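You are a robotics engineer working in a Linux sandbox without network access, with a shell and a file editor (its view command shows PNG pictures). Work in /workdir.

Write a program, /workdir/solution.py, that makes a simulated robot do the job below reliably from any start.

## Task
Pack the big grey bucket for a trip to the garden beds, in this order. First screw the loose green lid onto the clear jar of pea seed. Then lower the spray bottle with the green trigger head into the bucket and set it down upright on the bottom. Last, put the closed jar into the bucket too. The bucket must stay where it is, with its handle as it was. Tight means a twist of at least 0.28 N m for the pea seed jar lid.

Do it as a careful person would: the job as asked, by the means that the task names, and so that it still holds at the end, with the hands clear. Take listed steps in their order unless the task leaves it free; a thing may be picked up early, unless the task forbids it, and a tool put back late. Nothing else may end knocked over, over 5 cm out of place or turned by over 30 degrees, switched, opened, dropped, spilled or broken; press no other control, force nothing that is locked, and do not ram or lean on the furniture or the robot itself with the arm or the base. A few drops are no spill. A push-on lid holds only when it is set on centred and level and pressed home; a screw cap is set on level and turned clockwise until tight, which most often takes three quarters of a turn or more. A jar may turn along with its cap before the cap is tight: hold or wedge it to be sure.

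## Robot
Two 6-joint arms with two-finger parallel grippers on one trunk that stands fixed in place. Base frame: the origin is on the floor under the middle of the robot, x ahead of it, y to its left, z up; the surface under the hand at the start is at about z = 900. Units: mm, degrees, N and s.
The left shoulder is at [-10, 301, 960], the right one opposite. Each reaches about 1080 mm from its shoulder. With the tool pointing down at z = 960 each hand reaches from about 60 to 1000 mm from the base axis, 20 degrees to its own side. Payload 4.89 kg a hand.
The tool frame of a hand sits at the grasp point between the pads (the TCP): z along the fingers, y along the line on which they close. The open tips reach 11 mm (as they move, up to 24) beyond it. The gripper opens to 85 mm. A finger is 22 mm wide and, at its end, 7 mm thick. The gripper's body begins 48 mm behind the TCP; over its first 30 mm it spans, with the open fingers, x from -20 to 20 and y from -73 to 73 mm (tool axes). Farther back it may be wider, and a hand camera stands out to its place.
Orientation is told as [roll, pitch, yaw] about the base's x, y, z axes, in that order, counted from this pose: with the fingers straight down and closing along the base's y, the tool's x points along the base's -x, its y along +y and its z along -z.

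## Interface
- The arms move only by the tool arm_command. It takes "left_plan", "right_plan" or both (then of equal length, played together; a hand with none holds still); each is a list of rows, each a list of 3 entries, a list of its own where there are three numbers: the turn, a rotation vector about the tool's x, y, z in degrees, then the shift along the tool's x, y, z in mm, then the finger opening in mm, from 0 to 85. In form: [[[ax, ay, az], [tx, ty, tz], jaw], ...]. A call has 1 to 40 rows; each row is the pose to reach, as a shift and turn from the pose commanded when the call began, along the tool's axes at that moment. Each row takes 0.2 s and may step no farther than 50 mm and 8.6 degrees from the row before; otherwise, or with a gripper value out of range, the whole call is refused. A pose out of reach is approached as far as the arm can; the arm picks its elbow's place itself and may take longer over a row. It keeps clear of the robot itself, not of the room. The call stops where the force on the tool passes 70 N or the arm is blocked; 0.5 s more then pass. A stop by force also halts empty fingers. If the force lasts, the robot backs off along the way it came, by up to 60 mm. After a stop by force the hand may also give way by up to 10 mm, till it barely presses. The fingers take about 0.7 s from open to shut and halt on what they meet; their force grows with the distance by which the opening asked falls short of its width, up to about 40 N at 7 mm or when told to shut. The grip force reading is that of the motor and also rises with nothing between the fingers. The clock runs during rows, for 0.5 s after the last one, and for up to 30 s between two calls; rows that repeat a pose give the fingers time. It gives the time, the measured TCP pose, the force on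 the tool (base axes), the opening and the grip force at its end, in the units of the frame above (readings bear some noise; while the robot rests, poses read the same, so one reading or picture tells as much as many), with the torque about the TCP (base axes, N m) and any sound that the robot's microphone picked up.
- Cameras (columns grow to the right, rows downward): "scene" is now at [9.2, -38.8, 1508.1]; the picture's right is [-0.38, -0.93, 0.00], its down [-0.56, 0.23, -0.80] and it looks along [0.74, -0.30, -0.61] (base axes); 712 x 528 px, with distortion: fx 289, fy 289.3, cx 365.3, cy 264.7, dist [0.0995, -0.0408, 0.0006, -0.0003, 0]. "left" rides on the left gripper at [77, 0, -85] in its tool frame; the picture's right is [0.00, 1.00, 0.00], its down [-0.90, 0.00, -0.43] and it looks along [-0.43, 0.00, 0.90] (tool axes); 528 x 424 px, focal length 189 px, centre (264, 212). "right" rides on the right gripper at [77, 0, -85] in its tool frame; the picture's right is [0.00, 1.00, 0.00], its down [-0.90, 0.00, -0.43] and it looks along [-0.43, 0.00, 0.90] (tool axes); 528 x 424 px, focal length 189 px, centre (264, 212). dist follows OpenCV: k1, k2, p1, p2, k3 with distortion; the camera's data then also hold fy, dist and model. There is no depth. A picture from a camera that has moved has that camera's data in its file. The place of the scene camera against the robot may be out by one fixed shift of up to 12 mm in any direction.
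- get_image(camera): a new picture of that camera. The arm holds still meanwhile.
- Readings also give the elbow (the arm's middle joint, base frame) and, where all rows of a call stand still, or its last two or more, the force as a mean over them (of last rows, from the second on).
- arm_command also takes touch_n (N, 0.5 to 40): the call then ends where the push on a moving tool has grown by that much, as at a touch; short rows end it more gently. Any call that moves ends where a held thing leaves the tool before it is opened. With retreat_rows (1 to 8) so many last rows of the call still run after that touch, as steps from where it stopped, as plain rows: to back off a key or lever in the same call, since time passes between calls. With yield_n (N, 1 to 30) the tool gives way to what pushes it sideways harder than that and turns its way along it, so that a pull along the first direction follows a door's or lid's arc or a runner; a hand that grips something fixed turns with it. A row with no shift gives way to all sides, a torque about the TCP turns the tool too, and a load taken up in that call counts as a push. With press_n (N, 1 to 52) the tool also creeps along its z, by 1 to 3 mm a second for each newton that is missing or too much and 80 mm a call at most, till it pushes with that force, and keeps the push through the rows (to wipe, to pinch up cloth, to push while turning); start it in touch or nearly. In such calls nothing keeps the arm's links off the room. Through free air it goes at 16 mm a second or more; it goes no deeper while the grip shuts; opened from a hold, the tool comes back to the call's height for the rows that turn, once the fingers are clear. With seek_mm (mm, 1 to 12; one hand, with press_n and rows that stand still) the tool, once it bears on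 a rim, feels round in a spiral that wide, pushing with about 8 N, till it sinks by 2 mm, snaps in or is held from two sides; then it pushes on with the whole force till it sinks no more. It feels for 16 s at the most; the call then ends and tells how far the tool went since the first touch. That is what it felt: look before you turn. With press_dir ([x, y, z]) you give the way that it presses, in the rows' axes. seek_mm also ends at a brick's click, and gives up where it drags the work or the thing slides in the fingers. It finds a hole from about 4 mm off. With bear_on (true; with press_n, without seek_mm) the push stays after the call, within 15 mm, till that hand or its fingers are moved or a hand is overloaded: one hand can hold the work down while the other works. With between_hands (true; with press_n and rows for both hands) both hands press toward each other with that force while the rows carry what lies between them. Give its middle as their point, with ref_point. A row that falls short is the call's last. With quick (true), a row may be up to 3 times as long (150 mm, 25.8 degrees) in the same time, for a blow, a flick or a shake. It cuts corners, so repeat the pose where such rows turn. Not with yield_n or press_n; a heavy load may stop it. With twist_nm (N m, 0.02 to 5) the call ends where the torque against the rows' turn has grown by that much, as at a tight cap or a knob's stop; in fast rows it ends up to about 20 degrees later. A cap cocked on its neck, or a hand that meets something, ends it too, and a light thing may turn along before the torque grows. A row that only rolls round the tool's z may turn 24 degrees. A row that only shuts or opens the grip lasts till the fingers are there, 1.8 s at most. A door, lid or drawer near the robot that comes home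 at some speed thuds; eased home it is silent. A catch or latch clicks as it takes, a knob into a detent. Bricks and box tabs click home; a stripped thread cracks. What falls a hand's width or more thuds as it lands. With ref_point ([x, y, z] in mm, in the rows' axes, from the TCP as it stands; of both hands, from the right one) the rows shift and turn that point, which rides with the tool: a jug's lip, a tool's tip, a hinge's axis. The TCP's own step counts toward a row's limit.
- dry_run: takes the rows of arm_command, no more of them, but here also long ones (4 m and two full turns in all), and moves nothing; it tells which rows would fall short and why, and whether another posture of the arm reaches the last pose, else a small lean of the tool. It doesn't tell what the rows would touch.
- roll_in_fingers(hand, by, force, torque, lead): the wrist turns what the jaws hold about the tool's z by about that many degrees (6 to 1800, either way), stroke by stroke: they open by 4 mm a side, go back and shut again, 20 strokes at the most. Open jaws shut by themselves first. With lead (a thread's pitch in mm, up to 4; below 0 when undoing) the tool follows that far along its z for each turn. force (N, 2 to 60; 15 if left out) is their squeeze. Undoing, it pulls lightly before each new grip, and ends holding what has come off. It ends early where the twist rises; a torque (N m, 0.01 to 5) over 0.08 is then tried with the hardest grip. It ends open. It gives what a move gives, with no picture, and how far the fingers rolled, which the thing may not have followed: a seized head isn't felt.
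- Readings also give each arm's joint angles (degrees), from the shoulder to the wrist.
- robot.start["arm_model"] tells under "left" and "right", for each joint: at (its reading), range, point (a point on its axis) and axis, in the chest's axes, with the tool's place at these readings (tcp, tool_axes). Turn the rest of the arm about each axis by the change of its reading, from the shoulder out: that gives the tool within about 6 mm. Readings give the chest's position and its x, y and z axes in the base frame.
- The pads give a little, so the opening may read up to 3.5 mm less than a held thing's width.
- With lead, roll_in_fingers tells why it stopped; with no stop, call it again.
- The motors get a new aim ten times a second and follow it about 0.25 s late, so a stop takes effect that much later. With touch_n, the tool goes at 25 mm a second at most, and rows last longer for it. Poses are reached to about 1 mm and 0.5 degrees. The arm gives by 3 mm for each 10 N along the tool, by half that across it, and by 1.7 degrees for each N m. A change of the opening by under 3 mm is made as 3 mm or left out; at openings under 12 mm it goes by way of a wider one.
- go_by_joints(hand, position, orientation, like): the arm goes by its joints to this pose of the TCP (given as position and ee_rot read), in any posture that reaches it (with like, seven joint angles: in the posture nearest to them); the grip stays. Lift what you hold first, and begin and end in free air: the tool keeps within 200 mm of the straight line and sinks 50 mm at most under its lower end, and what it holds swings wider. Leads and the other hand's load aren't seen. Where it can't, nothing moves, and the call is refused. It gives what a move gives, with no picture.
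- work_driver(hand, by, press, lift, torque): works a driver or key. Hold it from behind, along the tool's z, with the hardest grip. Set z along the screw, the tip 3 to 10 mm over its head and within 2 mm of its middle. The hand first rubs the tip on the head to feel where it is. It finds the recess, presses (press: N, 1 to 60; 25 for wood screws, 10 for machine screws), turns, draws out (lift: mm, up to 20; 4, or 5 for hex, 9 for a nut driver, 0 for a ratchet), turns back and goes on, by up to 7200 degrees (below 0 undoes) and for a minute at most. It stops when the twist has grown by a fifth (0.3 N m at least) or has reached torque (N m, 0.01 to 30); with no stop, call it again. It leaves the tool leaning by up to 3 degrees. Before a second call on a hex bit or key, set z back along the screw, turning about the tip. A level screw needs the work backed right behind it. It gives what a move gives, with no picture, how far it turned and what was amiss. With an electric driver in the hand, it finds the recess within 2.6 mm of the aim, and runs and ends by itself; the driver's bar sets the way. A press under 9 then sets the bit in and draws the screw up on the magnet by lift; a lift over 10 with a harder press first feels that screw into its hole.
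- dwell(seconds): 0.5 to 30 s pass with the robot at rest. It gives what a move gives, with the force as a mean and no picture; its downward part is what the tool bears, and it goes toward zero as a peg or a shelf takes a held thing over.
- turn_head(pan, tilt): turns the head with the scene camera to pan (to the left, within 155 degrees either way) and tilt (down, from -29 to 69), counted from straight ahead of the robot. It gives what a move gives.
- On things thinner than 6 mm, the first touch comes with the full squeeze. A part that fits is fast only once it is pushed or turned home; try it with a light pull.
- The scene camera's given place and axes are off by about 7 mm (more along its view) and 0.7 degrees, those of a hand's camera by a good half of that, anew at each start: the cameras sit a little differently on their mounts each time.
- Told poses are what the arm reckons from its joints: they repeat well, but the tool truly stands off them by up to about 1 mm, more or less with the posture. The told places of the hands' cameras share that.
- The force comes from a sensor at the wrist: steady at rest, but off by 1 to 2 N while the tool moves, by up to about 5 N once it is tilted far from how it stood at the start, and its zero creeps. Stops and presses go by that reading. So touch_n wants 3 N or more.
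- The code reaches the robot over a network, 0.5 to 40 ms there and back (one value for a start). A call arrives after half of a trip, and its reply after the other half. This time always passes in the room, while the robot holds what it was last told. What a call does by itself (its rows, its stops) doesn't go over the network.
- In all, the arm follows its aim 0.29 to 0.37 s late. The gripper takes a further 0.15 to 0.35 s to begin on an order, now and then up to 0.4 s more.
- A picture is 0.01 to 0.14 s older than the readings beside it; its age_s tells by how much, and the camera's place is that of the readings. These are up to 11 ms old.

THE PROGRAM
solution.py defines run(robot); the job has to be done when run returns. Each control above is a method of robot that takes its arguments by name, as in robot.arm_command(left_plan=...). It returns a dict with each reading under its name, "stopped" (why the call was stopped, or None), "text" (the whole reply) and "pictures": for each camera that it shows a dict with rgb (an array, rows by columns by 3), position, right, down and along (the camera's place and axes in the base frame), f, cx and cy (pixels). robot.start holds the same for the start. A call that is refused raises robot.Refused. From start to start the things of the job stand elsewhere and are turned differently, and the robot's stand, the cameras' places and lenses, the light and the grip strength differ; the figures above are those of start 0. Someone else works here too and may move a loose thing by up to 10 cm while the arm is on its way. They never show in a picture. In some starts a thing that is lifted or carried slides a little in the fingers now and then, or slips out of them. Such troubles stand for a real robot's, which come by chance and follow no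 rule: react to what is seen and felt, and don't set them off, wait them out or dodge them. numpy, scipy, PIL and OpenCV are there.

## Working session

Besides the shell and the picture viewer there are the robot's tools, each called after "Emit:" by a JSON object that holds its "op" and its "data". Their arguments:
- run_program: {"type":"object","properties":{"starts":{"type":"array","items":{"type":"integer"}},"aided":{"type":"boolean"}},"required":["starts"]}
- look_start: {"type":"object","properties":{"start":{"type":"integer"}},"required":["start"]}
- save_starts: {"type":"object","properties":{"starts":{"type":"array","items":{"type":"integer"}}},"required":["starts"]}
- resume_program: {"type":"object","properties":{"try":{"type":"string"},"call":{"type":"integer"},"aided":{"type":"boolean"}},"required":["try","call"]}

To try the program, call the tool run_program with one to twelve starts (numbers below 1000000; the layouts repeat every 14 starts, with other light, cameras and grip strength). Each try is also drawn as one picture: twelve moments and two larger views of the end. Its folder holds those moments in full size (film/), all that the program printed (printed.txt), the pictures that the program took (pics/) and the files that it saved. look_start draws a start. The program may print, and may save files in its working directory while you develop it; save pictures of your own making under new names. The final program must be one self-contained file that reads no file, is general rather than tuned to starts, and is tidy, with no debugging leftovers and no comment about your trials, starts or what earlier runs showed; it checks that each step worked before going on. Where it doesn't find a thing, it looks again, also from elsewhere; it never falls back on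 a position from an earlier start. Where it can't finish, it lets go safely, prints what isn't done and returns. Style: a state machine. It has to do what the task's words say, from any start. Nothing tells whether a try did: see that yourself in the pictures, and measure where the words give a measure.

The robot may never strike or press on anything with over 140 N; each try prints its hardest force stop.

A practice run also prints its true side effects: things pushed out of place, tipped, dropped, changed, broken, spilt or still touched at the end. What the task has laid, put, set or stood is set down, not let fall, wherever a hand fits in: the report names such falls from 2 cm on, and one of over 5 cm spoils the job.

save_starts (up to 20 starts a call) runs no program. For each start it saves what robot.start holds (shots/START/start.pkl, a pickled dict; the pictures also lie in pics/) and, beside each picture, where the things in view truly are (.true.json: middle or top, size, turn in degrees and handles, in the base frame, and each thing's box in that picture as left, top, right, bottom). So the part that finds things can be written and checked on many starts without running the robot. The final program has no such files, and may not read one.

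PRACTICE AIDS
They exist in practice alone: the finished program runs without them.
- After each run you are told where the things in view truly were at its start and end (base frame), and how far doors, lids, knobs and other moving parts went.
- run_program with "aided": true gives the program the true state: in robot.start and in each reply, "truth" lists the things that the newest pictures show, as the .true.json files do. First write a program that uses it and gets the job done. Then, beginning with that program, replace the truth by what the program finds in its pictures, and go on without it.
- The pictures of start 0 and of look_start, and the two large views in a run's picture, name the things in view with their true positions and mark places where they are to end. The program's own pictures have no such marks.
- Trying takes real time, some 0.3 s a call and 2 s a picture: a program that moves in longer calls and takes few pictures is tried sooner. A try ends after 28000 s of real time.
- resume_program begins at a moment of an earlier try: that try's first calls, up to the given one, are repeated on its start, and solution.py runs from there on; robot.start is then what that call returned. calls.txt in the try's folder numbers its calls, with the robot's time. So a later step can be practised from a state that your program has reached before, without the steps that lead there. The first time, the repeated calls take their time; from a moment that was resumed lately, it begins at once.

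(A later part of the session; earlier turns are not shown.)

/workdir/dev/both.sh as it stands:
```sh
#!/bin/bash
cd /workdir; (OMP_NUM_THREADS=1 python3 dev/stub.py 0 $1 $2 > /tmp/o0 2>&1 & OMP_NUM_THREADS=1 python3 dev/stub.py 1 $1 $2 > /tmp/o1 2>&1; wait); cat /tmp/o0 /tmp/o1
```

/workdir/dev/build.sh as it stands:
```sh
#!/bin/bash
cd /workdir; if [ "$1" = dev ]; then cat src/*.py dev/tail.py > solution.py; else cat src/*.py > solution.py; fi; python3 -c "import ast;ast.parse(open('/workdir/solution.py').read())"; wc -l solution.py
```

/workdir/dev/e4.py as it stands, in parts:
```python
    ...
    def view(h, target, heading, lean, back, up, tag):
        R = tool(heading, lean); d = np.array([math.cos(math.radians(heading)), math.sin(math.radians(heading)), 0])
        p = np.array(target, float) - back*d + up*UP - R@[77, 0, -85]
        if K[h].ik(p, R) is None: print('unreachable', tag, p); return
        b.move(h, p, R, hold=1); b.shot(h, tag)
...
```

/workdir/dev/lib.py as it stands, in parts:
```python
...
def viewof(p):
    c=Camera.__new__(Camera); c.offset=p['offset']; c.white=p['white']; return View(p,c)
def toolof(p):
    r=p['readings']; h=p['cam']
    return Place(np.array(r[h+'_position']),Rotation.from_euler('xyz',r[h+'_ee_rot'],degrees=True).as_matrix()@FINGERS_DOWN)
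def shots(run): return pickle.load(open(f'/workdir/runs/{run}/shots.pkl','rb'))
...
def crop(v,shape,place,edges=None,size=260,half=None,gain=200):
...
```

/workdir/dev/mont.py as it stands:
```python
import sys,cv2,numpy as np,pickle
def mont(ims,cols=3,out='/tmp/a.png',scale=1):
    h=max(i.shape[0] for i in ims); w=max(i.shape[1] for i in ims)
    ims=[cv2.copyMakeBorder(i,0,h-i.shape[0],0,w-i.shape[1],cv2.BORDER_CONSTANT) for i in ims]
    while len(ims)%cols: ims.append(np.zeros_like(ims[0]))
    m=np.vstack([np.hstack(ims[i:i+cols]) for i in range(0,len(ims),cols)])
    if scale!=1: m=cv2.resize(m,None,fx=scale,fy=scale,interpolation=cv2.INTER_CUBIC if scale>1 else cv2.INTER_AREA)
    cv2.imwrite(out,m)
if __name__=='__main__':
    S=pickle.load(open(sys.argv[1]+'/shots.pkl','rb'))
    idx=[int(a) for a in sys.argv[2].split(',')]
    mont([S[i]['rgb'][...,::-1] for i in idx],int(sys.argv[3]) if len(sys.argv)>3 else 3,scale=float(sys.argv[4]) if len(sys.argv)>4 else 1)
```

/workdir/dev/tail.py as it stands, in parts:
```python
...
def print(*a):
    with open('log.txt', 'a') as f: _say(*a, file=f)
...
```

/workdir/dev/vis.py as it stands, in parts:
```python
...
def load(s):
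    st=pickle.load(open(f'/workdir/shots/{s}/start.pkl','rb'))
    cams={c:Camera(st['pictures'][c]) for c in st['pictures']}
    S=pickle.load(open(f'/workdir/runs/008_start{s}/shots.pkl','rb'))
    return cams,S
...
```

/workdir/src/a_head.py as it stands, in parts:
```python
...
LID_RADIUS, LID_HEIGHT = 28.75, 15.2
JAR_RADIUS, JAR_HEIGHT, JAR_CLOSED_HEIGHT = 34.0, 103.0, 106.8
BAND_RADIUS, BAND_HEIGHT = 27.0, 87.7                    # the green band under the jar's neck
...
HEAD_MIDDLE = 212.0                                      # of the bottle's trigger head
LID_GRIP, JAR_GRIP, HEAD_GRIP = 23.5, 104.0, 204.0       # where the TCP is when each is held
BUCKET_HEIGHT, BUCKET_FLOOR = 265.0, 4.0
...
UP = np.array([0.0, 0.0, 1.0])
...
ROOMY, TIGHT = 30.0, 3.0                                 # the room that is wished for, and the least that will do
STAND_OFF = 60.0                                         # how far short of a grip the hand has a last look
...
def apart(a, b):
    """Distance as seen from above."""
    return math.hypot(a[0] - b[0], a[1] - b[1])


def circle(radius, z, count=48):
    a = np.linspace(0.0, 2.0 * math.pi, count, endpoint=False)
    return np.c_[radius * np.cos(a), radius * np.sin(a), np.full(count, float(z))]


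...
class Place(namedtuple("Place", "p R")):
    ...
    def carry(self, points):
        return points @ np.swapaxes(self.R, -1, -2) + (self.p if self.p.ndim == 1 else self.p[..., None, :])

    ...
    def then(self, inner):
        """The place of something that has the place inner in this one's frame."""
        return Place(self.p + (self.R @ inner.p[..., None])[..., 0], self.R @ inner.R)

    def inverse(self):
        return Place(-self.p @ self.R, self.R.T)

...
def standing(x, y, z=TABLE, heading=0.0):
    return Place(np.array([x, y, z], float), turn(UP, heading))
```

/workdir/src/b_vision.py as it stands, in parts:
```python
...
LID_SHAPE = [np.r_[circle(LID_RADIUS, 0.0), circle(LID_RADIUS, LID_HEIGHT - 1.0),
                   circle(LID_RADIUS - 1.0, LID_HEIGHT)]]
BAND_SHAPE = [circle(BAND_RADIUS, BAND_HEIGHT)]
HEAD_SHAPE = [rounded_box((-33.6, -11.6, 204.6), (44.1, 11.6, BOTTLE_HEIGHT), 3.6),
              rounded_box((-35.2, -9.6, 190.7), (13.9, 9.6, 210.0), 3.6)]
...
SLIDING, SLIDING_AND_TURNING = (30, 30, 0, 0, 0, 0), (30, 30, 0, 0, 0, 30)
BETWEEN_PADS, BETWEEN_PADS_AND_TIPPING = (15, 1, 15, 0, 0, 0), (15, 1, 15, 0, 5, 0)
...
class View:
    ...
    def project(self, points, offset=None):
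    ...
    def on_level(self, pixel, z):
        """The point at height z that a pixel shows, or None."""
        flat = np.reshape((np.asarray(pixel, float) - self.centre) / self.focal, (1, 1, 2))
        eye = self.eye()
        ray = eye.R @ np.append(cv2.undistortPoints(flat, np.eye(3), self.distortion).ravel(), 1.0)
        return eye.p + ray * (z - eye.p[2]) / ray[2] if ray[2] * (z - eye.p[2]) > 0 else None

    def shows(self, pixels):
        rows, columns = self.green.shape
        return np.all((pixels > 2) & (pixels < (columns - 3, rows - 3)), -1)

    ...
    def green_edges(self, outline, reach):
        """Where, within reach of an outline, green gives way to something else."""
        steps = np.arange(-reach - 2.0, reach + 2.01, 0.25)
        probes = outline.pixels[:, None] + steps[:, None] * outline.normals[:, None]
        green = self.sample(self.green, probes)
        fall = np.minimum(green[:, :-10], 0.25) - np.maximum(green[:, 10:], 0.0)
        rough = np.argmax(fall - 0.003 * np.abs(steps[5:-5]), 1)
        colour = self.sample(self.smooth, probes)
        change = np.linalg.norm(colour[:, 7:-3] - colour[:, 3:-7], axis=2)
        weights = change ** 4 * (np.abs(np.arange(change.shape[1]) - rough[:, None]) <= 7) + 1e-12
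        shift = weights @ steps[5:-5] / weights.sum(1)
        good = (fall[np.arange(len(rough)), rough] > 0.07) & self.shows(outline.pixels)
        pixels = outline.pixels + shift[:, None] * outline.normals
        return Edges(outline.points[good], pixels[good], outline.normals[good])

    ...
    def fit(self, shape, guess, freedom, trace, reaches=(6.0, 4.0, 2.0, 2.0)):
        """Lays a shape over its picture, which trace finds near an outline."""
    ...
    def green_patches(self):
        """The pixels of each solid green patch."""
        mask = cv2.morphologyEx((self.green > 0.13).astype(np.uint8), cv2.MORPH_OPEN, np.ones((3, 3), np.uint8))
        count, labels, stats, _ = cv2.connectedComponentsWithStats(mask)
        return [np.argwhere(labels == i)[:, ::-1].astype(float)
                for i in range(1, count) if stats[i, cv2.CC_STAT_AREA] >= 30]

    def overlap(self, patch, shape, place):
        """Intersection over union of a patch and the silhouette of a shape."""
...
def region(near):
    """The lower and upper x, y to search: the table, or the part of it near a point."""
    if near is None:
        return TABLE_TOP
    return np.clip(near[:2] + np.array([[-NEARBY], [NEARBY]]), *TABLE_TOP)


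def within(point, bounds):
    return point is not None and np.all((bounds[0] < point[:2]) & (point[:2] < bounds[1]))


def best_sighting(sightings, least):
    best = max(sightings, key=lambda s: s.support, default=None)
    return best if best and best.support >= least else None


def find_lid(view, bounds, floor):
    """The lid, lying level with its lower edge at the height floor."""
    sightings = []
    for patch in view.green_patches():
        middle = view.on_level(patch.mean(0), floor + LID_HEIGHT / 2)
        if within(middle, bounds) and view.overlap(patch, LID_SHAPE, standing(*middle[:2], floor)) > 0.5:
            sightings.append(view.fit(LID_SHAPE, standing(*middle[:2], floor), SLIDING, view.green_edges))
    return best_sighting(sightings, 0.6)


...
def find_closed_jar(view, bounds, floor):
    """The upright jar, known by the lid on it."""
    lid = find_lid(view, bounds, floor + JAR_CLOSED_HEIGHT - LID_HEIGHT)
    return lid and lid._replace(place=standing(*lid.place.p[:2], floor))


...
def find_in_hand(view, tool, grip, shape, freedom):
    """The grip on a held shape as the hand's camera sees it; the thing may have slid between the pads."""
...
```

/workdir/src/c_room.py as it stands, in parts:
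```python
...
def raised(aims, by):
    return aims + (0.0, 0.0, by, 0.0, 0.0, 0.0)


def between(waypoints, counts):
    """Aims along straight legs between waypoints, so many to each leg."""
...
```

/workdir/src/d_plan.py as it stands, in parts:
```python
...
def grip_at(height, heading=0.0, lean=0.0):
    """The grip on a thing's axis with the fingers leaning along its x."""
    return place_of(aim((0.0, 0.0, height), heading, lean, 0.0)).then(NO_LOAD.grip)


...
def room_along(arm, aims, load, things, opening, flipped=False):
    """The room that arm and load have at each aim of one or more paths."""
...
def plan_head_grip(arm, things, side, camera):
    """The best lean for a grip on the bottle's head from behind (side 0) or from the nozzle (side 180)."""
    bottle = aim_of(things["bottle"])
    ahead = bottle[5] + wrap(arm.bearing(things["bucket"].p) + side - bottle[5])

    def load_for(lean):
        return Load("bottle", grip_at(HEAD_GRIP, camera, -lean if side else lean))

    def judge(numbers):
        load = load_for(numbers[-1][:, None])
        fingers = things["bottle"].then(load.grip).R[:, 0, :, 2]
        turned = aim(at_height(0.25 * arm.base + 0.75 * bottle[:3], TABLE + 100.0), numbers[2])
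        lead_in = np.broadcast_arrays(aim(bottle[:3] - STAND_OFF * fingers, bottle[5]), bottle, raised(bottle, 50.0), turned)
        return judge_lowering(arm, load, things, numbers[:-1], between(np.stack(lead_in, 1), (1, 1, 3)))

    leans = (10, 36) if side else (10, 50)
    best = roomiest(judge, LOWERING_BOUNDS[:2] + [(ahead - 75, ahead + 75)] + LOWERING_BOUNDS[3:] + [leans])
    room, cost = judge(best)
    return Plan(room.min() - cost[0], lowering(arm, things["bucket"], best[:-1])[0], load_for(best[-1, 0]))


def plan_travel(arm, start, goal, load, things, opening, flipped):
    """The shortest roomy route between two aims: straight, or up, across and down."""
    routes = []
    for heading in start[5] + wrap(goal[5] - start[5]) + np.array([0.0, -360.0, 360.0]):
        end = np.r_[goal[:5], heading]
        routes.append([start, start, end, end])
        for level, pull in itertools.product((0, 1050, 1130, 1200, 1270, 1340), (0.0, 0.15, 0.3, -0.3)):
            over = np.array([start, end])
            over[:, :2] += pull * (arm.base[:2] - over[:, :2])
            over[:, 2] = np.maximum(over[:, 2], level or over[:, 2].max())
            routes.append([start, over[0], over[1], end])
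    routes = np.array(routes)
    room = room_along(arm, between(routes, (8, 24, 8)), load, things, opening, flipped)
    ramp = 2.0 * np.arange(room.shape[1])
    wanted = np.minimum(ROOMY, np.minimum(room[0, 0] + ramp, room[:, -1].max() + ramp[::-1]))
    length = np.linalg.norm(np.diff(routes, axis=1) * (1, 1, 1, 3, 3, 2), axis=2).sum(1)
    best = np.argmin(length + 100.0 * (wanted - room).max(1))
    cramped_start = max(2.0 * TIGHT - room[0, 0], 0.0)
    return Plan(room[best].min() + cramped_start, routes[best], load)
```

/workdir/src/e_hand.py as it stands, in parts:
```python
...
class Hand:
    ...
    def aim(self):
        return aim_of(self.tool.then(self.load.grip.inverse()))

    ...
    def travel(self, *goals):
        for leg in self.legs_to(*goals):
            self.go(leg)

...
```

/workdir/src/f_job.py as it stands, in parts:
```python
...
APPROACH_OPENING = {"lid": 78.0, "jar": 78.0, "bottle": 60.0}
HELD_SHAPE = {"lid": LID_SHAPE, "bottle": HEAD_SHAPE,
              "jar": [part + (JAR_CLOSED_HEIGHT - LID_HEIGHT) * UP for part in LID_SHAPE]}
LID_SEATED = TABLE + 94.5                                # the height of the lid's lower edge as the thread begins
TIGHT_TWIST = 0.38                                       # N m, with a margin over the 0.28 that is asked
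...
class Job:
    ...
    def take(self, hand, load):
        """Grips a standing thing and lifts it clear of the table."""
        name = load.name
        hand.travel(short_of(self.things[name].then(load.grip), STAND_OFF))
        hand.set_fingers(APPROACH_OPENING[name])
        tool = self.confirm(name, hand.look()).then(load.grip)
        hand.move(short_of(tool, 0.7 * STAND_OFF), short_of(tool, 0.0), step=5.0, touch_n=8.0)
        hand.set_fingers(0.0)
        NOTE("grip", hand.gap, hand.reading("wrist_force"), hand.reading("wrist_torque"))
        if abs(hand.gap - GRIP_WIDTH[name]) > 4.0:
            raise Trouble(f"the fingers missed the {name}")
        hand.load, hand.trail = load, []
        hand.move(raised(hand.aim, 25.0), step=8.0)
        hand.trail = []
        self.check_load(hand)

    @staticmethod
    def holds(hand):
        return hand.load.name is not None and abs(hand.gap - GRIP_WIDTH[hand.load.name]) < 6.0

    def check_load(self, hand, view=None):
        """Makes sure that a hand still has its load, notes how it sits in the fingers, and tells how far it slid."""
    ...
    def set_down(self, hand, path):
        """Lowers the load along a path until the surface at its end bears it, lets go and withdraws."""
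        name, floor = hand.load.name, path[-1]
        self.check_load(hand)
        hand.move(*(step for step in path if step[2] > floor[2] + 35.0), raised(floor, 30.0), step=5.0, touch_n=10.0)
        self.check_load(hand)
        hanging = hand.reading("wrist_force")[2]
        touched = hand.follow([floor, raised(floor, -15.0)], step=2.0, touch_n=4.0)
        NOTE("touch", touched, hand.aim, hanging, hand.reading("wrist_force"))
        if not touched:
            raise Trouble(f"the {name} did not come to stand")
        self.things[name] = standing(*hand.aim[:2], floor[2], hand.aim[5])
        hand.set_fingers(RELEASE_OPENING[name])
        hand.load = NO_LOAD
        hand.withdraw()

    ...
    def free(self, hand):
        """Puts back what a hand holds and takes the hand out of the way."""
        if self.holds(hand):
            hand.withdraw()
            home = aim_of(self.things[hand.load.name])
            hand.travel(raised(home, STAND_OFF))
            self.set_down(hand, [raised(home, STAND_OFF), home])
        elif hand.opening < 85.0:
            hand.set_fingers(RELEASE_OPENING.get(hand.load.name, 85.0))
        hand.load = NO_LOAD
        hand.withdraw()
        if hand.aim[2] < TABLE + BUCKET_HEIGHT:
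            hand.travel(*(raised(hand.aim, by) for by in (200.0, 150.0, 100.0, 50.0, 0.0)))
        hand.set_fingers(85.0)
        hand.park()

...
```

View /tmp/a.png

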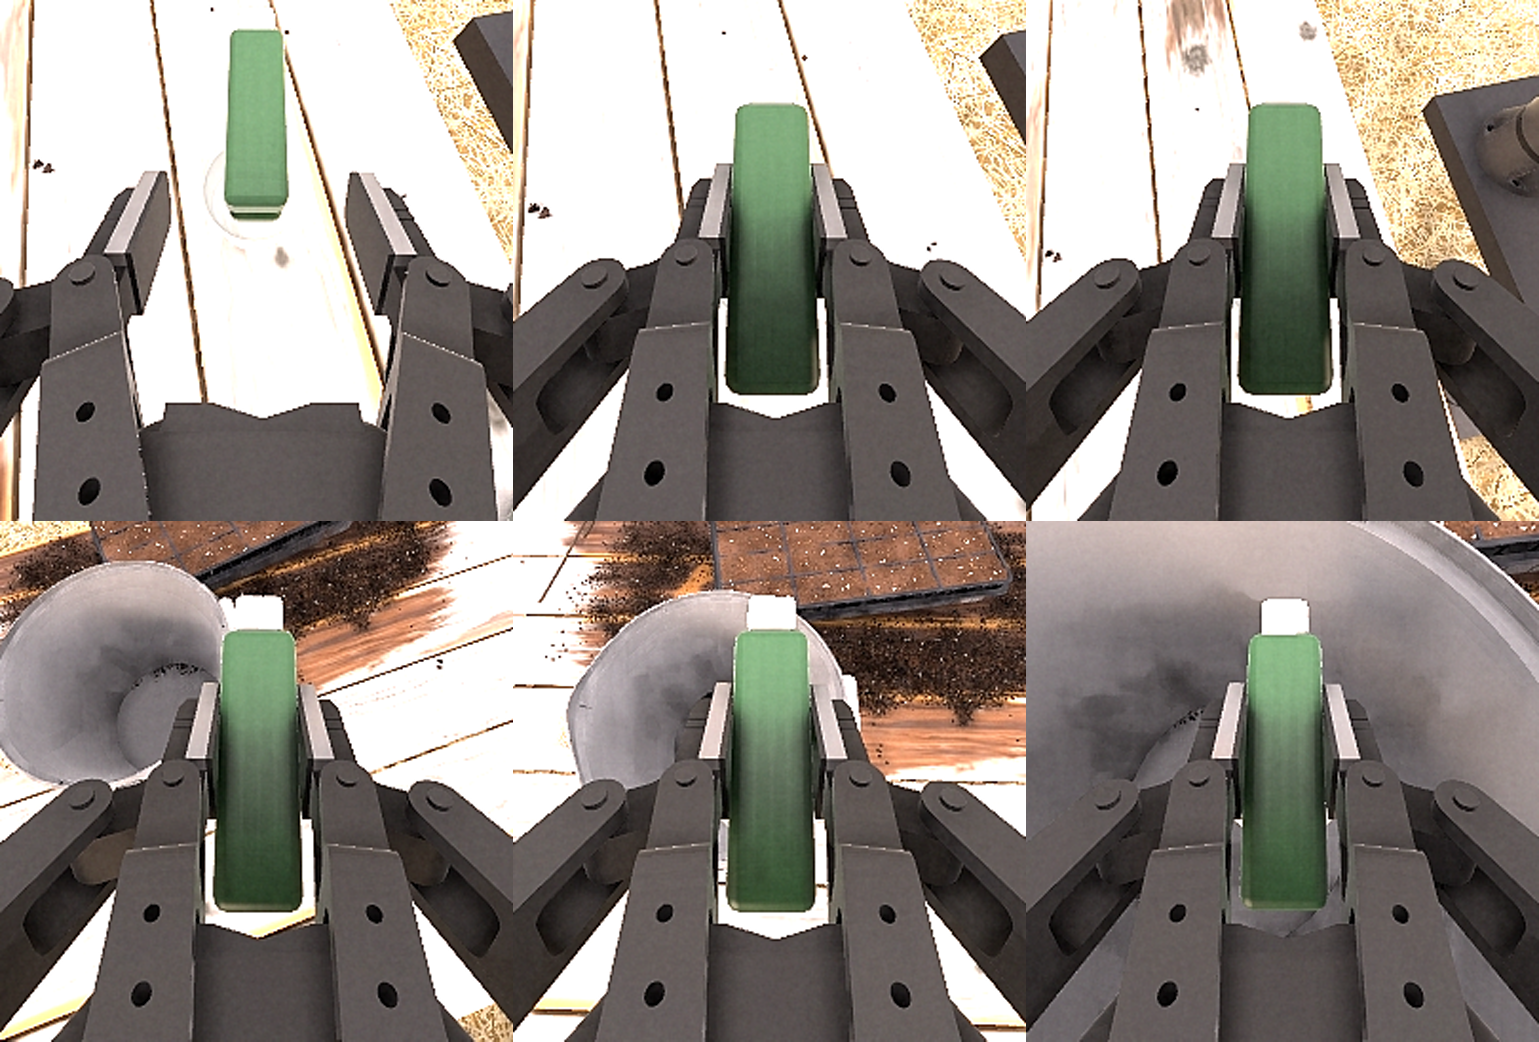

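```bash
cd /workdir && python3 - <<'E'
def sub(p,*pairs):
    s=open(p).read()
    for a,b in pairs:
        assert s.count(a)==1,(p,a,s.count(a))
        s=s.replace(a,b)
    open(p,'w').write(s)
sub('src/b_vision.py',
('''        mask = cv2.morphologyEx((self.green > 0.13).astype(np.uint8), cv2.MORPH_OPEN, np.ones((3, 3), np.uint8))
        count, labels, stats, _ = cv2.connectedComponentsWithStats(mask)
        return [np.argwhere(labels == i)[:, ::-1].astype(float)
                for i in range(1, count) if stats[i, cv2.CC_STAT_AREA] >= 30]
''','''        patches = []
        for least in (0.06, 0.13):                       # a sheen takes away much of the green
            mask = cv2.morphologyEx((self.green > least).astype(np.uint8), cv2.MORPH_OPEN, np.ones((3, 3), np.uint8))
            count, labels, stats, _ = cv2.connectedComponentsWithStats(mask)
            patches += [np.argwhere(labels == i)[:, ::-1].astype(float)
                        for i in range(1, count) if stats[i, cv2.CC_STAT_AREA] >= 30]
        return patches
'''),
("rough] > 0.07)","rough] > 0.055)"),
('''BAND_SHAPE = ''','''CAPPED_SHAPE = [np.r_[LID_SHAPE[0] + (JAR_CLOSED_HEIGHT - LID_HEIGHT) * UP, circle(BAND_RADIUS, BAND_HEIGHT - 1.0)]]
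BAND_SHAPE = '''),
('''def find_lid(view, bounds, floor):
    """The lid, lying level with its lower edge at the height floor."""
    sightings = []
    for patch in view.green_patches():
        middle = view.on_level(patch.mean(0), floor + LID_HEIGHT / 2)
        if within(middle, bounds) and view.overlap(patch, LID_SHAPE, standing(*middle[:2], floor)) > 0.5:
            sightings.append(view.fit(LID_SHAPE, standing(*middle[:2], floor), SLIDING, view.green_edges))
    return best_sighting(sightings, 0.6)
''','''def find_lid(view, bounds, floor, shape=LID_SHAPE):
    """The lid, lying level."""
    sightings = []
    for patch in view.green_patches():
        middle = view.on_level(patch.mean(0), floor + shape[0][:, 2].mean())
        if within(middle, bounds) and view.overlap(patch, shape, standing(*middle[:2], floor)) > 0.5:
            sightings.append(view.fit(shape, standing(*middle[:2], floor), SLIDING, view.green_edges))
    return best_sighting(sightings, 0.6)
'''),
('''    lid = find_lid(view, bounds, floor + JAR_CLOSED_HEIGHT - LID_HEIGHT)
    return lid and lid._replace(place=standing(*lid.place.p[:2], floor))
''','''    return find_lid(view, bounds, floor, CAPPED_SHAPE)
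'''))
sub('src/a_head.py',("23.5, 104.0, 204.0","23.5, 104.0, 205.0"))
sub('src/d_plan.py',
("leans = (10, 36) if side else (10, 50)","leans = (10, 33) if side else (10, 39)               # more would bring the palm onto the head"),
('''    room = room_along(arm, between(routes, (8, 24, 8)), load, things, opening, flipped)
    ramp = 2.0 * np.arange(room.shape[1])
    wanted = np.minimum(ROOMY, np.minimum(room[0, 0] + ramp, room[:, -1].max() + ramp[::-1]))
    length = np.linalg.norm(np.diff(routes, axis=1) * (1, 1, 1, 3, 3, 2), axis=2).sum(1)
    best = np.argmin(length + 100.0 * (wanted - room).max(1))
''','''    aims = between(routes, (8, 24, 8))
    room = room_along(arm, aims, load, things, opening, flipped)
    gone = np.cumsum(np.linalg.norm(np.diff(aims, axis=1, prepend=aims[:, :1]) * (1, 1, 1, 3, 3, 2), axis=2), 1)
    near_ends = np.minimum(room[0, 0] + 0.1 * gone, room[:, -1].max() + 0.1 * (gone[:, -1:] - gone))
    best = np.argmin(gone[:, -1] + 50.0 * (np.minimum(near_ends, ROOMY) - room).max(1))
'''))
sub('src/f_job.py',
('''HELD_SHAPE = {"lid": LID_SHAPE, "bottle": HEAD_SHAPE,
              "jar": [part + (JAR_CLOSED_HEIGHT - LID_HEIGHT) * UP for part in LID_SHAPE]}
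''','''HELD_SHAPE = {"lid": LID_SHAPE, "jar": CAPPED_SHAPE, "bottle": HEAD_SHAPE}
'''),
('''        name, floor = hand.load.name, path[-1]
        self.check_load(hand)
''','''        name, floor = hand.load.name, path[-1]
'''),
('''            hand.travel(raised(home, STAND_OFF))
''','''            hand.travel(raised(home, STAND_OFF))
            self.check_load(hand)
'''),
('''        self.check_load(hand)
        if not touched or hand.aim[2] > LID_SEATED + 4.0:''','''        if not (touched and self.holds(hand)) or hand.aim[2] > LID_SEATED + 4.0:'''),
)
E
cat > /tmp/d.py <<'E'
exec(open('/workdir/dev/lib.py').read())
import os
# re-run finders over all saved shots with truth
E={}
for r in sorted(os.listdir('runs')):
    if not os.path.exists(f'runs/{r}/shots.pkl') or r<'010': continue
    for i,p in enumerate(shots(r)[:52]):
        if p['cam']=='scene': continue
        v=viewof(p); t=p['truth']
        if 'lid' in t and t['lid']['tilt']<25:
            c=np.array(t['lid']['centre']); z0=t['lid']['foot_top_z'][0]
            if p['load'][0]=='jar':
                T=toolof(p); s=find_in_hand(v,T,grip_at(104.),CAPPED_SHAPE,BETWEEN_PADS); P=T.then(s.place.inverse()); e=(P.carry(np.array([0,0,99.2]))-c)@T.R
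                E.setdefault('jar in hand',[]).append([*e,s.support])
            elif p['load'][0] is None and 'jar' in t and apart(c,t['jar']['centre'])<5 and z0<997:
                fl=t['jar']['foot_top_z'][0]; s=find_closed_jar(v,region(c),fl)
                if s is None: 
                    if v.shows(v.project(c)): print(r,i,p['state'],'closed jar missed')
                else: E.setdefault('closed',[]).append([*((s.place.p-[*c[:2],fl])@toolof(p).R),s.support])
            elif z0<902 and p['load'][0] is None:
                s=find_lid(v,region(c),900)
                if s is None: 
                    if v.shows(v.project(c)): print(r,i,p['state'],'lid missed')
                else: E.setdefault('lid',[]).append([*((s.place.p-[*c[:2],900])@toolof(p).R),s.support])
np.set_printoptions(precision=2)
for k,e in E.items(): e=np.array(e); print(k,len(e),e.mean(0),e.std(0),np.abs(e).max(0),e[:,3].min())
E
python3 /tmp/d.py; dev/both.sh 0 1
```

```text
010_start3 7 calibrate_cameras lid missed
010_start3 18 take_bottle closed jar missed
011_start2 1 calibrate_cameras lid missed
011_start2 8 calibrate_cameras lid missed
011_start7 1 calibrate_cameras lid missed
014_start1 2 measure lid missed
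014_start1 9 measure lid missed
lid 65 [0.2  0.27 0.02 0.92] [2.62 3.3  0.11 0.08] [ 6.28 13.13  0.9   1.  ] 0.6607142857142857
closed 26 [0.16 0.42 0.19 0.83] [1.41 1.15 0.45 0.11] [3.17 3.43 1.84 1.  ] 0.6223776223776224
jar in hand 23 [ 2.62 -0.53 -1.41  0.72] [0.7  1.37 0.56 0.05] [4.35 3.96 2.85 0.81] 0.6125
0 0  calls 130 cpu 9 [[11.0], ['right', 9.6]] 
2 0  calls 133 cpu 10 [[13.7], ['right', 14.0]] 
4 0  calls 127 cpu 9 [[12.9], ['right', 14.9]] 
6 0  calls 133 cpu 10 [[13.5], ['right', 14.7]] 
8 0  calls 132 cpu 10 [[13.6], ['right', 14.0]] 
10 0  calls 131 cpu 10 [[13.7], ['right', 14.2]] 
12 0  calls 138 cpu 9 [[13.9], ['right', 14.8]] 
1 0  calls 132 cpu 10 [[11.4], ['left', 14.6]] 
3 0  calls 149 cpu 10 [[14.0], ['right', 14.7]] 
5 0  calls 142 cpu 9 [[13.9], ['right', 14.2]] 
7 0  calls 139 cpu 10 [[12.1], ['right', 14.5]] 
9 0  calls 138 cpu 10 [[13.6], ['right', 14.2]] 
11 0  calls 141 cpu 10 [[13.8], ['right', 14.9]] 
13 0  calls 128 cpu 9 [[13.8], ['right', 14.1]] 
```

```bash
cd /workdir && cat > /tmp/d.py <<'E'
exec(open('/workdir/dev/lib.py').read())
ims=[]
for r,i in (('014_start2',15),('014_start2',16),('014_start2',32),('014_start2',14),('014_start2',12),('014_start4',16)):
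    p=shots(r)[i]; v=viewof(p); t=p['truth']['lid']; P=standing(*t['centre'][:2],t['foot_top_z'][0]); print(t)
    ims.append(crop(v,LID_SHAPE,P,None,size=520,gain=260))
mont(ims,3)
E
python3 /tmp/d.py
```

```text
{'name': 'pea seed jar lid', 'centre': [650.0, 230.0, 1012.0], 'size': [58.0, 57.0, 15.0], 'yaw': -90.0, 'tilt': 0, 'foot_top_z': [1005.0, 1020.0]}
{'name': 'pea seed jar lid', 'centre': [636.0, 14.0, 1057.0], 'size': [58.0, 57.0, 15.0], 'yaw': 51.0, 'tilt': 1, 'foot_top_z': [1048.0, 1065.0]}
{'name': 'pea seed jar lid', 'centre': [637.0, 13.0, 1024.0], 'size': [58.0, 57.0, 15.0], 'yaw': 146.0, 'tilt': 0, 'foot_top_z': [1017.0, 1032.0]}
{'name': 'pea seed jar lid', 'centre': [650.0, 230.0, 1012.0], 'size': [58.0, 57.0, 15.0], 'yaw': -90.0, 'tilt': 0, 'foot_top_z': [1005.0, 1020.0]}
{'name': 'pea seed jar lid', 'centre': [650.0, 230.0, 907.0], 'size': [58.0, 57.0, 15.0], 'yaw': -90.0, 'tilt': 0, 'foot_top_z': [900.0, 915.0]}
{'name': 'pea seed jar lid', 'centre': [402.0, -32.0, 1058.0], 'size': [58.0, 57.0, 15.0], 'yaw': 36.0, 'tilt': 1, 'foot_top_z': [1050.0, 1065.0]}
```

View /tmp/a.png

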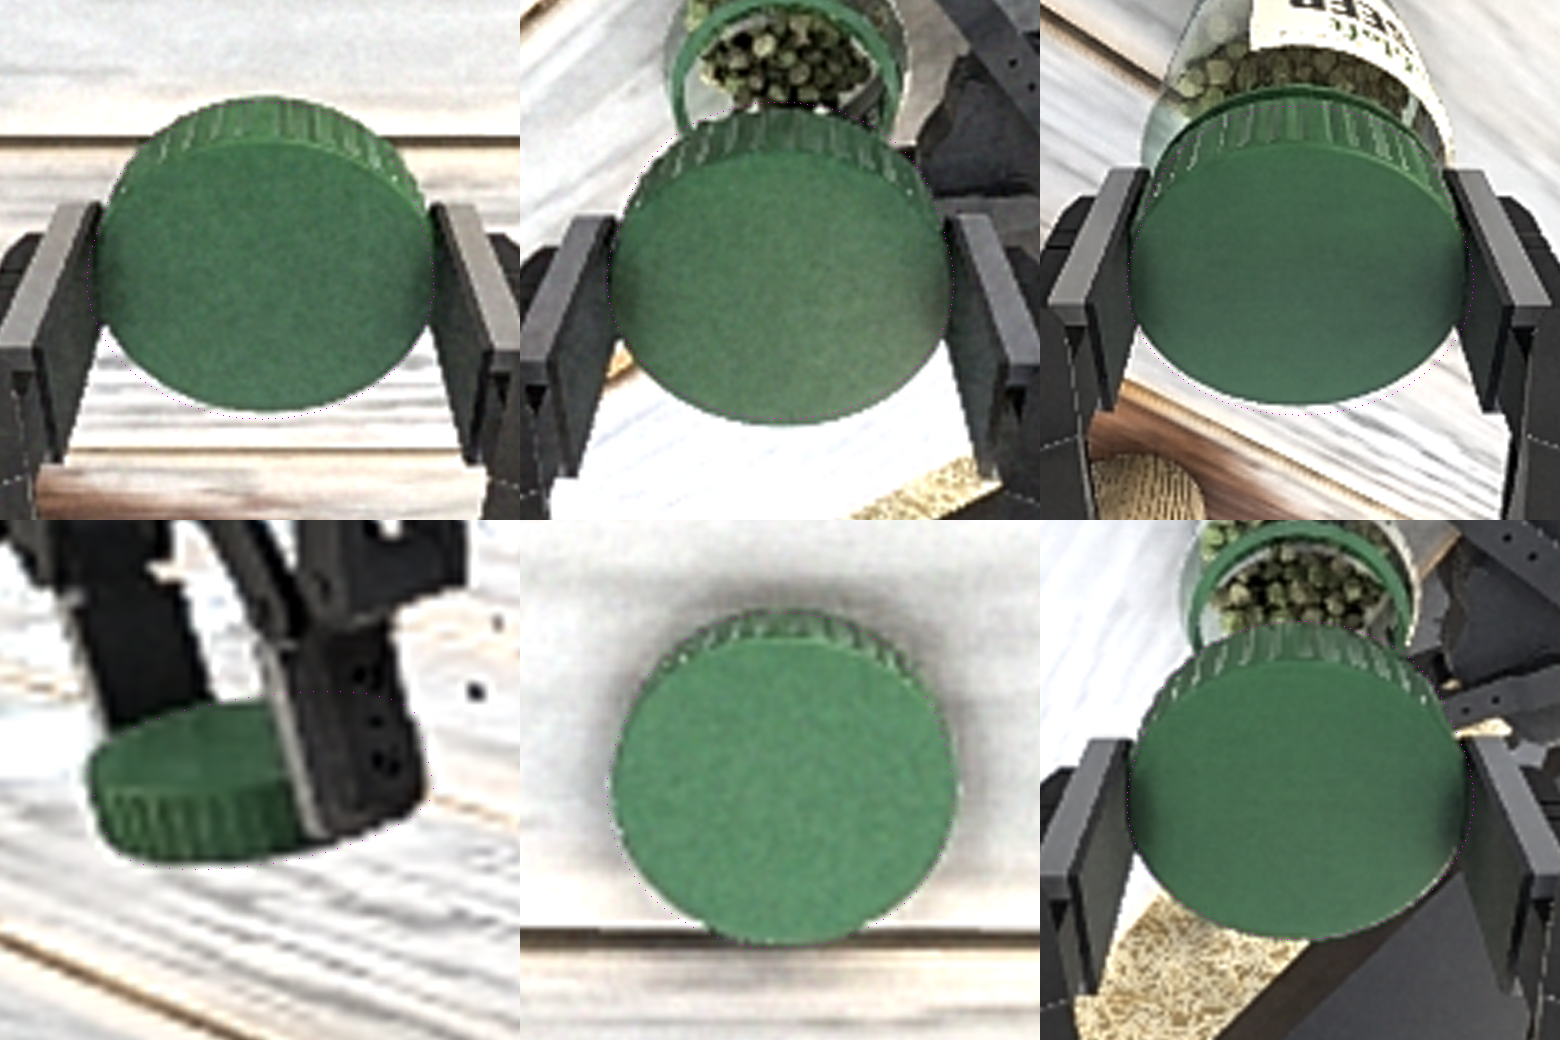

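```bash
cd /workdir && dev/build.sh dev
```

```text
1354 solution.py
```

Emit:
{"op": "run_program", "data": {"starts": [14,15,17,19,20,21,22,23,24,25,26,27], "aided": true}}

```text
start 14: the program ran to its end; ended at 328 s after 153 calls; force stops 0; side effects: none; picture: runs/015_start14/film.png
truly, at the start (base frame, mm): pea seed jar middle [421.0, -9.0, 951.0], turned -154.0 degrees; plant mister middle [838.0, -470.0, 1012.0], turned -44.0 degrees; bucket middle [801.0, -117.0, 1032.0], turned -8.0 degrees
truly, at the end (base frame, mm): pea seed jar middle [811.0, -64.0, 955.0], turned -118.0 degrees; plant mister middle [752.0, -134.0, 1016.0], turned -30.0 degrees; bucket middle [801.0, -117.0, 1032.0], turned -8.0 degrees
truly, parts that move: bucket handle turns from 93 (shut) to -93 (open) degrees: 93 at the start, 93 to 93 on the way, 93 at the end; plant mister trigger turns from 0 (shut) to 20 (open) degrees: -0 at the start, -0 to -0 on the way, -0 at the end

start 15: the program ran to its end; ended at 457 s after 207 calls; force stops 0; side effects: none; picture: runs/015_start15/film.png
truly, at the start (base frame, mm): pea seed jar middle [413.0, -43.0, 951.0], turned -114.0 degrees; plant mister middle [567.0, -329.0, 1012.0], turned 77.0 degrees; bucket middle [834.0, 75.0, 1032.0], turned -1.0 degrees; plant mister trigger middle [560.0, -360.0, 1078.0], turned to -0.0 degrees (shut 0.0, open 20.0)
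truly, at the end (base frame, mm): pea seed jar middle [413.0, -44.0, 951.0], turned -114.0 degrees; plant mister middle [887.0, 82.0, 1016.0], turned -148.0 degrees; bucket middle [834.0, 75.0, 1032.0], turned -1.0 degrees
truly, parts that move: plant mister trigger turns from 0 (shut) to 20 (open) degrees: -0 at the start, -0 to -0 on the way, -0 at the end; bucket handle turns from 93 (shut) to -93 (open) degrees: 93 at the start, 93 to 93 on the way, 93 at the end

start 17: the program ran to its end; ended at 420 s after 186 calls; force stops 0; side effects: none; picture: runs/015_start17/film.png
truly, at the start (base frame, mm): pea seed jar middle [530.0, -154.0, 951.0], turned -130.0 degrees; plant mister middle [684.0, -319.0, 1012.0], turned -76.0 degrees; bucket middle [768.0, -79.0, 1032.0], turned 14.0 degrees
truly, at the end (base frame, mm): pea seed jar middle [758.0, -131.0, 955.0], turned 85.0 degrees; plant mister middle [751.0, -35.0, 1016.0], turned -124.0 degrees; bucket middle [768.0, -79.0, 1032.0], turned 14.0 degrees
truly, parts that move: plant mister trigger turns from 0 (shut) to 20 (open) degrees: -0 at the start, -0 to -0 on the way, -0 at the end; bucket handle turns from 93 (shut) to -93 (open) degrees: 93 at the start, 93 to 93 on the way, 93 at the end

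start 19: the program ran to its end; ended at 355 s after 148 calls; force stops 0; side effects: none; picture: runs/015_start19/film.png
truly, at the start (base frame, mm): pea seed jar middle [557.0, 127.0, 951.0], turned -76.0 degrees; plant mister middle [517.0, -338.0, 1012.0], turned -111.0 degrees; bucket middle [774.0, 2.0, 1032.0], turned 0.0 degrees; plant mister trigger middle [528.0, -308.0, 1078.0], turned to -0.0 degrees (shut 0.0, open 20.0)
truly, at the end (base frame, mm): pea seed jar middle [759.0, -51.0, 955.0], turned 146.0 degrees; plant mister middle [762.0, 44.0, 1016.0], turned -133.0 degrees; bucket middle [774.0, 2.0, 1032.0], turned 0.0 degrees
truly, parts that move: plant mister trigger turns from 0 (shut) to 20 (open) degrees: -0 at the start, -0 to -0 on the way, -0 at the end; bucket handle turns from 93 (shut) to -93 (open) degrees: 93 at the start, 93 to 93 on the way, 93 at the end

start 20: the program ran to its end; ended at 339 s after 141 calls; force stops 0; side effects: none; picture: runs/015_start20/film.png
truly, at the start (base frame, mm): pea seed jar middle [488.0, 49.0, 951.0], turned 6.0 degrees; plant mister middle [502.0, -278.0, 1012.0], turned 50.0 degrees; bucket middle [763.0, 18.0, 1032.0], turned 38.0 degrees; plant mister trigger middle [482.0, -302.0, 1078.0], turned to -0.0 degrees (shut 0.0, open 20.0)
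truly, at the end (base frame, mm): pea seed jar middle [722.0, 49.0, 955.0], turned 113.0 degrees; plant mister middle [779.0, -28.0, 1016.0], turned 165.0 degrees; bucket middle [763.0, 18.0, 1032.0], turned 38.0 degrees
truly, parts that move: plant mister trigger turns from 0 (shut) to 20 (open) degrees: -0 at the start, -0 to -0 on the way, -0 at the end; bucket handle turns from 93 (shut) to -93 (open) degrees: 93 at the start, 93 to 93 on the way, 93 at the end

start 21: the program ran to its end; ended at 365 s after 149 calls; force stops 0; side effects: none; picture: runs/015_start21/film.png
truly, at the start (base frame, mm): pea seed jar middle [540.0, -66.0, 951.0], turned 50.0 degrees; plant mister middle [737.0, -463.0, 1012.0], turned -23.0 degrees; bucket middle [782.0, -72.0, 1032.0], turned -94.0 degrees; bucket handle middle [650.0, -62.0, 1138.0], turned to 93.0 degrees (shut 93.0, open -93.0)
truly, at the end (base frame, mm): pea seed jar middle [738.0, -57.0, 955.0], turned -162.0 degrees; plant mister middle [827.0, -92.0, 1016.0], turned -151.0 degrees; bucket middle [782.0, -72.0, 1032.0], turned -94.0 degrees
truly, parts that move: bucket handle turns from 93 (shut) to -93 (open) degrees: 93 at the start, 93 to 93 on the way, 93 at the end; plant mister trigger turns from 0 (shut) to 20 (open) degrees: -0 at the start, -0 to -0 on the way, -0 at the end

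start 22: the program ran to its end; ended at 321 s after 133 calls; force stops 0; side effects: none; picture: runs/015_start22/film.png
truly, at the start (base frame, mm): pea seed jar middle [388.0, -61.0, 951.0], turned 116.0 degrees; plant mister middle [659.0, -403.0, 1012.0], turned -132.0 degrees; bucket middle [841.0, -50.0, 1032.0], turned -90.0 degrees; bucket handle middle [708.0, -50.0, 1138.0], turned to 93.0 degrees (shut 93.0, open -93.0)
truly, at the end (base frame, mm): pea seed jar middle [790.0, -65.0, 955.0], turned -86.0 degrees; plant mister middle [887.0, -70.0, 1016.0], turned -149.0 degrees; bucket middle [841.0, -50.0, 1032.0], turned -90.0 degrees
truly, parts that move: bucket handle turns from 93 (shut) to -93 (open) degrees: 93 at the start, 93 to 93 on the way, 93 at the end; plant mister trigger turns from 0 (shut) to 20 (open) degrees: -0 at the start, -0 to -0 on the way, -0 at the end

start 23: the program ran to its end; ended at 888 s after 387 calls; force stops 0; side effects: none; picture: runs/015_start23/film.png
truly, at the start (base frame, mm): pea seed jar middle [522.0, -118.0, 951.0], turned 119.0 degrees; plant mister middle [866.0, -534.0, 1012.0], turned 122.0 degrees; bucket middle [774.0, -88.0, 1032.0], turned 91.0 degrees
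truly, at the end (base frame, mm): pea seed jar middle [522.0, -118.0, 951.0], turned 119.0 degrees; plant mister middle [866.0, -534.0, 1012.0], turned 122.0 degrees; bucket middle [774.0, -88.0, 1032.0], turned 91.0 degrees
truly, parts that move: plant mister trigger turns from 0 (shut) to 20 (open) degrees: -0 at the start, -0 to -0 on the way, -0 at the end; wand valve turns from 0 (shut) to 90 (open) degrees: -0 at the start, -0 to -0 on the way, -0 at the end; bucket handle turns from 93 (shut) to -93 (open) degrees: 93 at the start, 93 to 93 on the way, 93 at the end

start 24: the program ran to its end; ended at 471 s after 214 calls; force stops 0; side effects: none; picture: runs/015_start24/film.png
truly, at the start (base frame, mm): pea seed jar middle [452.0, -11.0, 951.0], turned 100.0 degrees; plant mister middle [514.0, -344.0, 1012.0], turned -146.0 degrees; bucket middle [739.0, 56.0, 1032.0], turned -83.0 degrees; bucket handle middle [607.0, 40.0, 1138.0], turned to 93.0 degrees (shut 93.0, open -93.0); plant mister trigger middle [540.0, -327.0, 1078.0], turned to -0.0 degrees (shut 0.0, open 20.0)
truly, at the end (base frame, mm): pea seed jar middle [698.0, 35.0, 955.0], turned -86.0 degrees; plant mister middle [798.0, 56.0, 1016.0], turned -136.0 degrees; bucket middle [739.0, 56.0, 1032.0], turned -83.0 degrees
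truly, parts that move: bucket handle turns from 93 (shut) to -93 (open) degrees: 93 at the start, 93 to 93 on the way, 93 at the end; plant mister trigger turns from 0 (shut) to 20 (open) degrees: -0 at the start, -0 to -0 on the way, -0 at the end

start 25: the program ran to its end; ended at 400 s after 148 calls; force stops 0; side effects: none; picture: runs/015_start25/film.png
truly, at the start (base frame, mm): pea seed jar middle [434.0, -73.0, 951.0], turned 4.0 degrees; plant mister middle [771.0, -430.0, 1012.0], turned -101.0 degrees; bucket middle [679.0, -87.0, 1032.0], turned 63.0 degrees
truly, at the end (base frame, mm): pea seed jar middle [435.0, -75.0, 951.0], turned 2.0 degrees; plant mister middle [771.0, -430.0, 1012.0], turned -101.0 degrees; bucket middle [679.0, -87.0, 1032.0], turned 63.0 degrees
truly, parts that move: bucket handle turns from 93 (shut) to -93 (open) degrees: 93 at the start, 93 to 93 on the way, 93 at the end; plant mister trigger turns from 0 (shut) to 20 (open) degrees: -0 at the start, -0 to -0 on the way, -0 at the end

start 26: the program ran to its end; ended at 344 s after 142 calls; force stops 0; side effects: none; picture: runs/015_start26/film.png
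truly, at the start (base frame, mm): pea seed jar middle [551.0, -90.0, 951.0], turned -134.0 degrees; plant mister middle [621.0, -497.0, 1012.0], turned -1.0 degrees; bucket middle [808.0, -42.0, 1032.0], turned 21.0 degrees
truly, at the end (base frame, mm): pea seed jar middle [754.0, -56.0, 955.0], turned 40.0 degrees; plant mister middle [852.0, -58.0, 1016.0], turned -144.0 degrees; bucket middle [808.0, -42.0, 1032.0], turned 21.0 degrees
truly, parts that move: plant mister trigger turns from 0 (shut) to 20 (open) degrees: -0 at the start, -0 to -0 on the way, -0 at the end; bucket handle turns from 93 (shut) to -93 (open) degrees: 93 at the start, 93 to 93 on the way, 93 at the end

start 27: the program ran to its end; ended at 362 s after 142 calls; force stops 0; side effects: none; picture: runs/015_start27/film.png
truly, at the start (base frame, mm): pea seed jar middle [484.0, 15.0, 951.0], turned 112.0 degrees; plant mister middle [604.0, -396.0, 1012.0], turned -129.0 degrees; bucket middle [778.0, 45.0, 1032.0], turned 173.0 degrees
truly, at the end (base frame, mm): pea seed jar middle [769.0, -11.0, 955.0], turned -50.0 degrees; plant mister middle [773.0, 91.0, 1016.0], turned -135.0 degrees; bucket middle [778.0, 45.0, 1032.0], turned 173.0 degrees
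truly, parts that move: plant mister trigger turns from 0 (shut) to 20 (open) degrees: -0 at the start, -0 to -0 on the way, -0 at the end; bucket handle turns from 93 (shut) to -93 (open) degrees: 93 at the start, 93 to 93 on the way, 93 at the end
```

```bash
cd /workdir; for s in 14 15 17 19 20 21 22 23 24 25 26 27; do echo "--- $s"; grep -vE "^(   |==)" runs/015_start$s/log.txt | cut -c1-200 | uniq -c; grep -E "NOT FOUND|replan|seek" runs/015_start$s/log.txt | cut -c1-150 | head -8; done
```

```text
--- 14
      1 leave_jar: row 1 steps farther than a row can; nothing moved
      1 Done: the lid is tight, and the bottle and the jar stand in the bucket.
--- 15
      1 seat_lid: the left arm was stopped: stopped in row 7 (left hand): the held thing left the tool; the commanded pose is now the measured one
      1 pack_bottle: the right arm has no clear way to go
      9 measure: the right arm has no clear way to go
      1 Not done: packing the jar, the last check
   seek [412.9 -44.4 993.2   0.3  -0.  126.8] [-2.1  3.9 10.9]
--- 17
      1 seat_lid: the left arm was stopped: stopped in row 11 (left hand): the held thing left the tool; the commanded pose is now the measured one
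      1 Done: the lid is tight, and the bottle and the jar stand in the bucket.
--- 19
      1 Done: the lid is tight, and the bottle and the jar stand in the bucket.
   seek [556.3 126.  994.2  -0.   -0.3  92.8] [2.  0.7 6.7]
--- 20
      1 pack_bottle: the bottle is not where it was
      1 Done: the lid is tight, and the bottle and the jar stand in the bucket.
--- 21
      1 pack_bottle: the bottle is not where it was
      1 Done: the lid is tight, and the bottle and the jar stand in the bucket.
   seek [542.3 -67.2 994.9   0.4   0.2 130.8] [-0.1  0.1  1.3]
--- 22
      1 Done: the lid is tight, and the bottle and the jar stand in the bucket.
--- 23
     11 measure: the jar does not keep its place
      1 Not done: screwing the lid on, packing the bottle, packing the jar, the last check
--- 24
      1 take_lid: the left arm was stopped: stopped in row 6 (left hand): the held thing left the tool; the commanded pose is now the measured one
      1 screw_lid: the lid's thread did not take
      1 Done: the lid is tight, and the bottle and the jar stand in the bucket.
   replan 13.76 [ 671.3   13.9 1191.     0.    -0.    46.4]
   replan 13.83 [ 661.    13.2 1191.     0.    -0.    43.3]
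--- 25
     11 pack_bottle: the bottle is not where it was
      1 Not done: packing the bottle, packing the jar, the last check
--- 26
      1 Done: the lid is tight, and the bottle and the jar stand in the bucket.
--- 27
      1 pack_bottle: the bottle is not where it was
      1 Done: the lid is tight, and the bottle and the jar stand in the bucket.
   seek [481.4  18.7 994.9  -0.3  -0.3 134.1] [ 4.6 -4.9  9.4]
```

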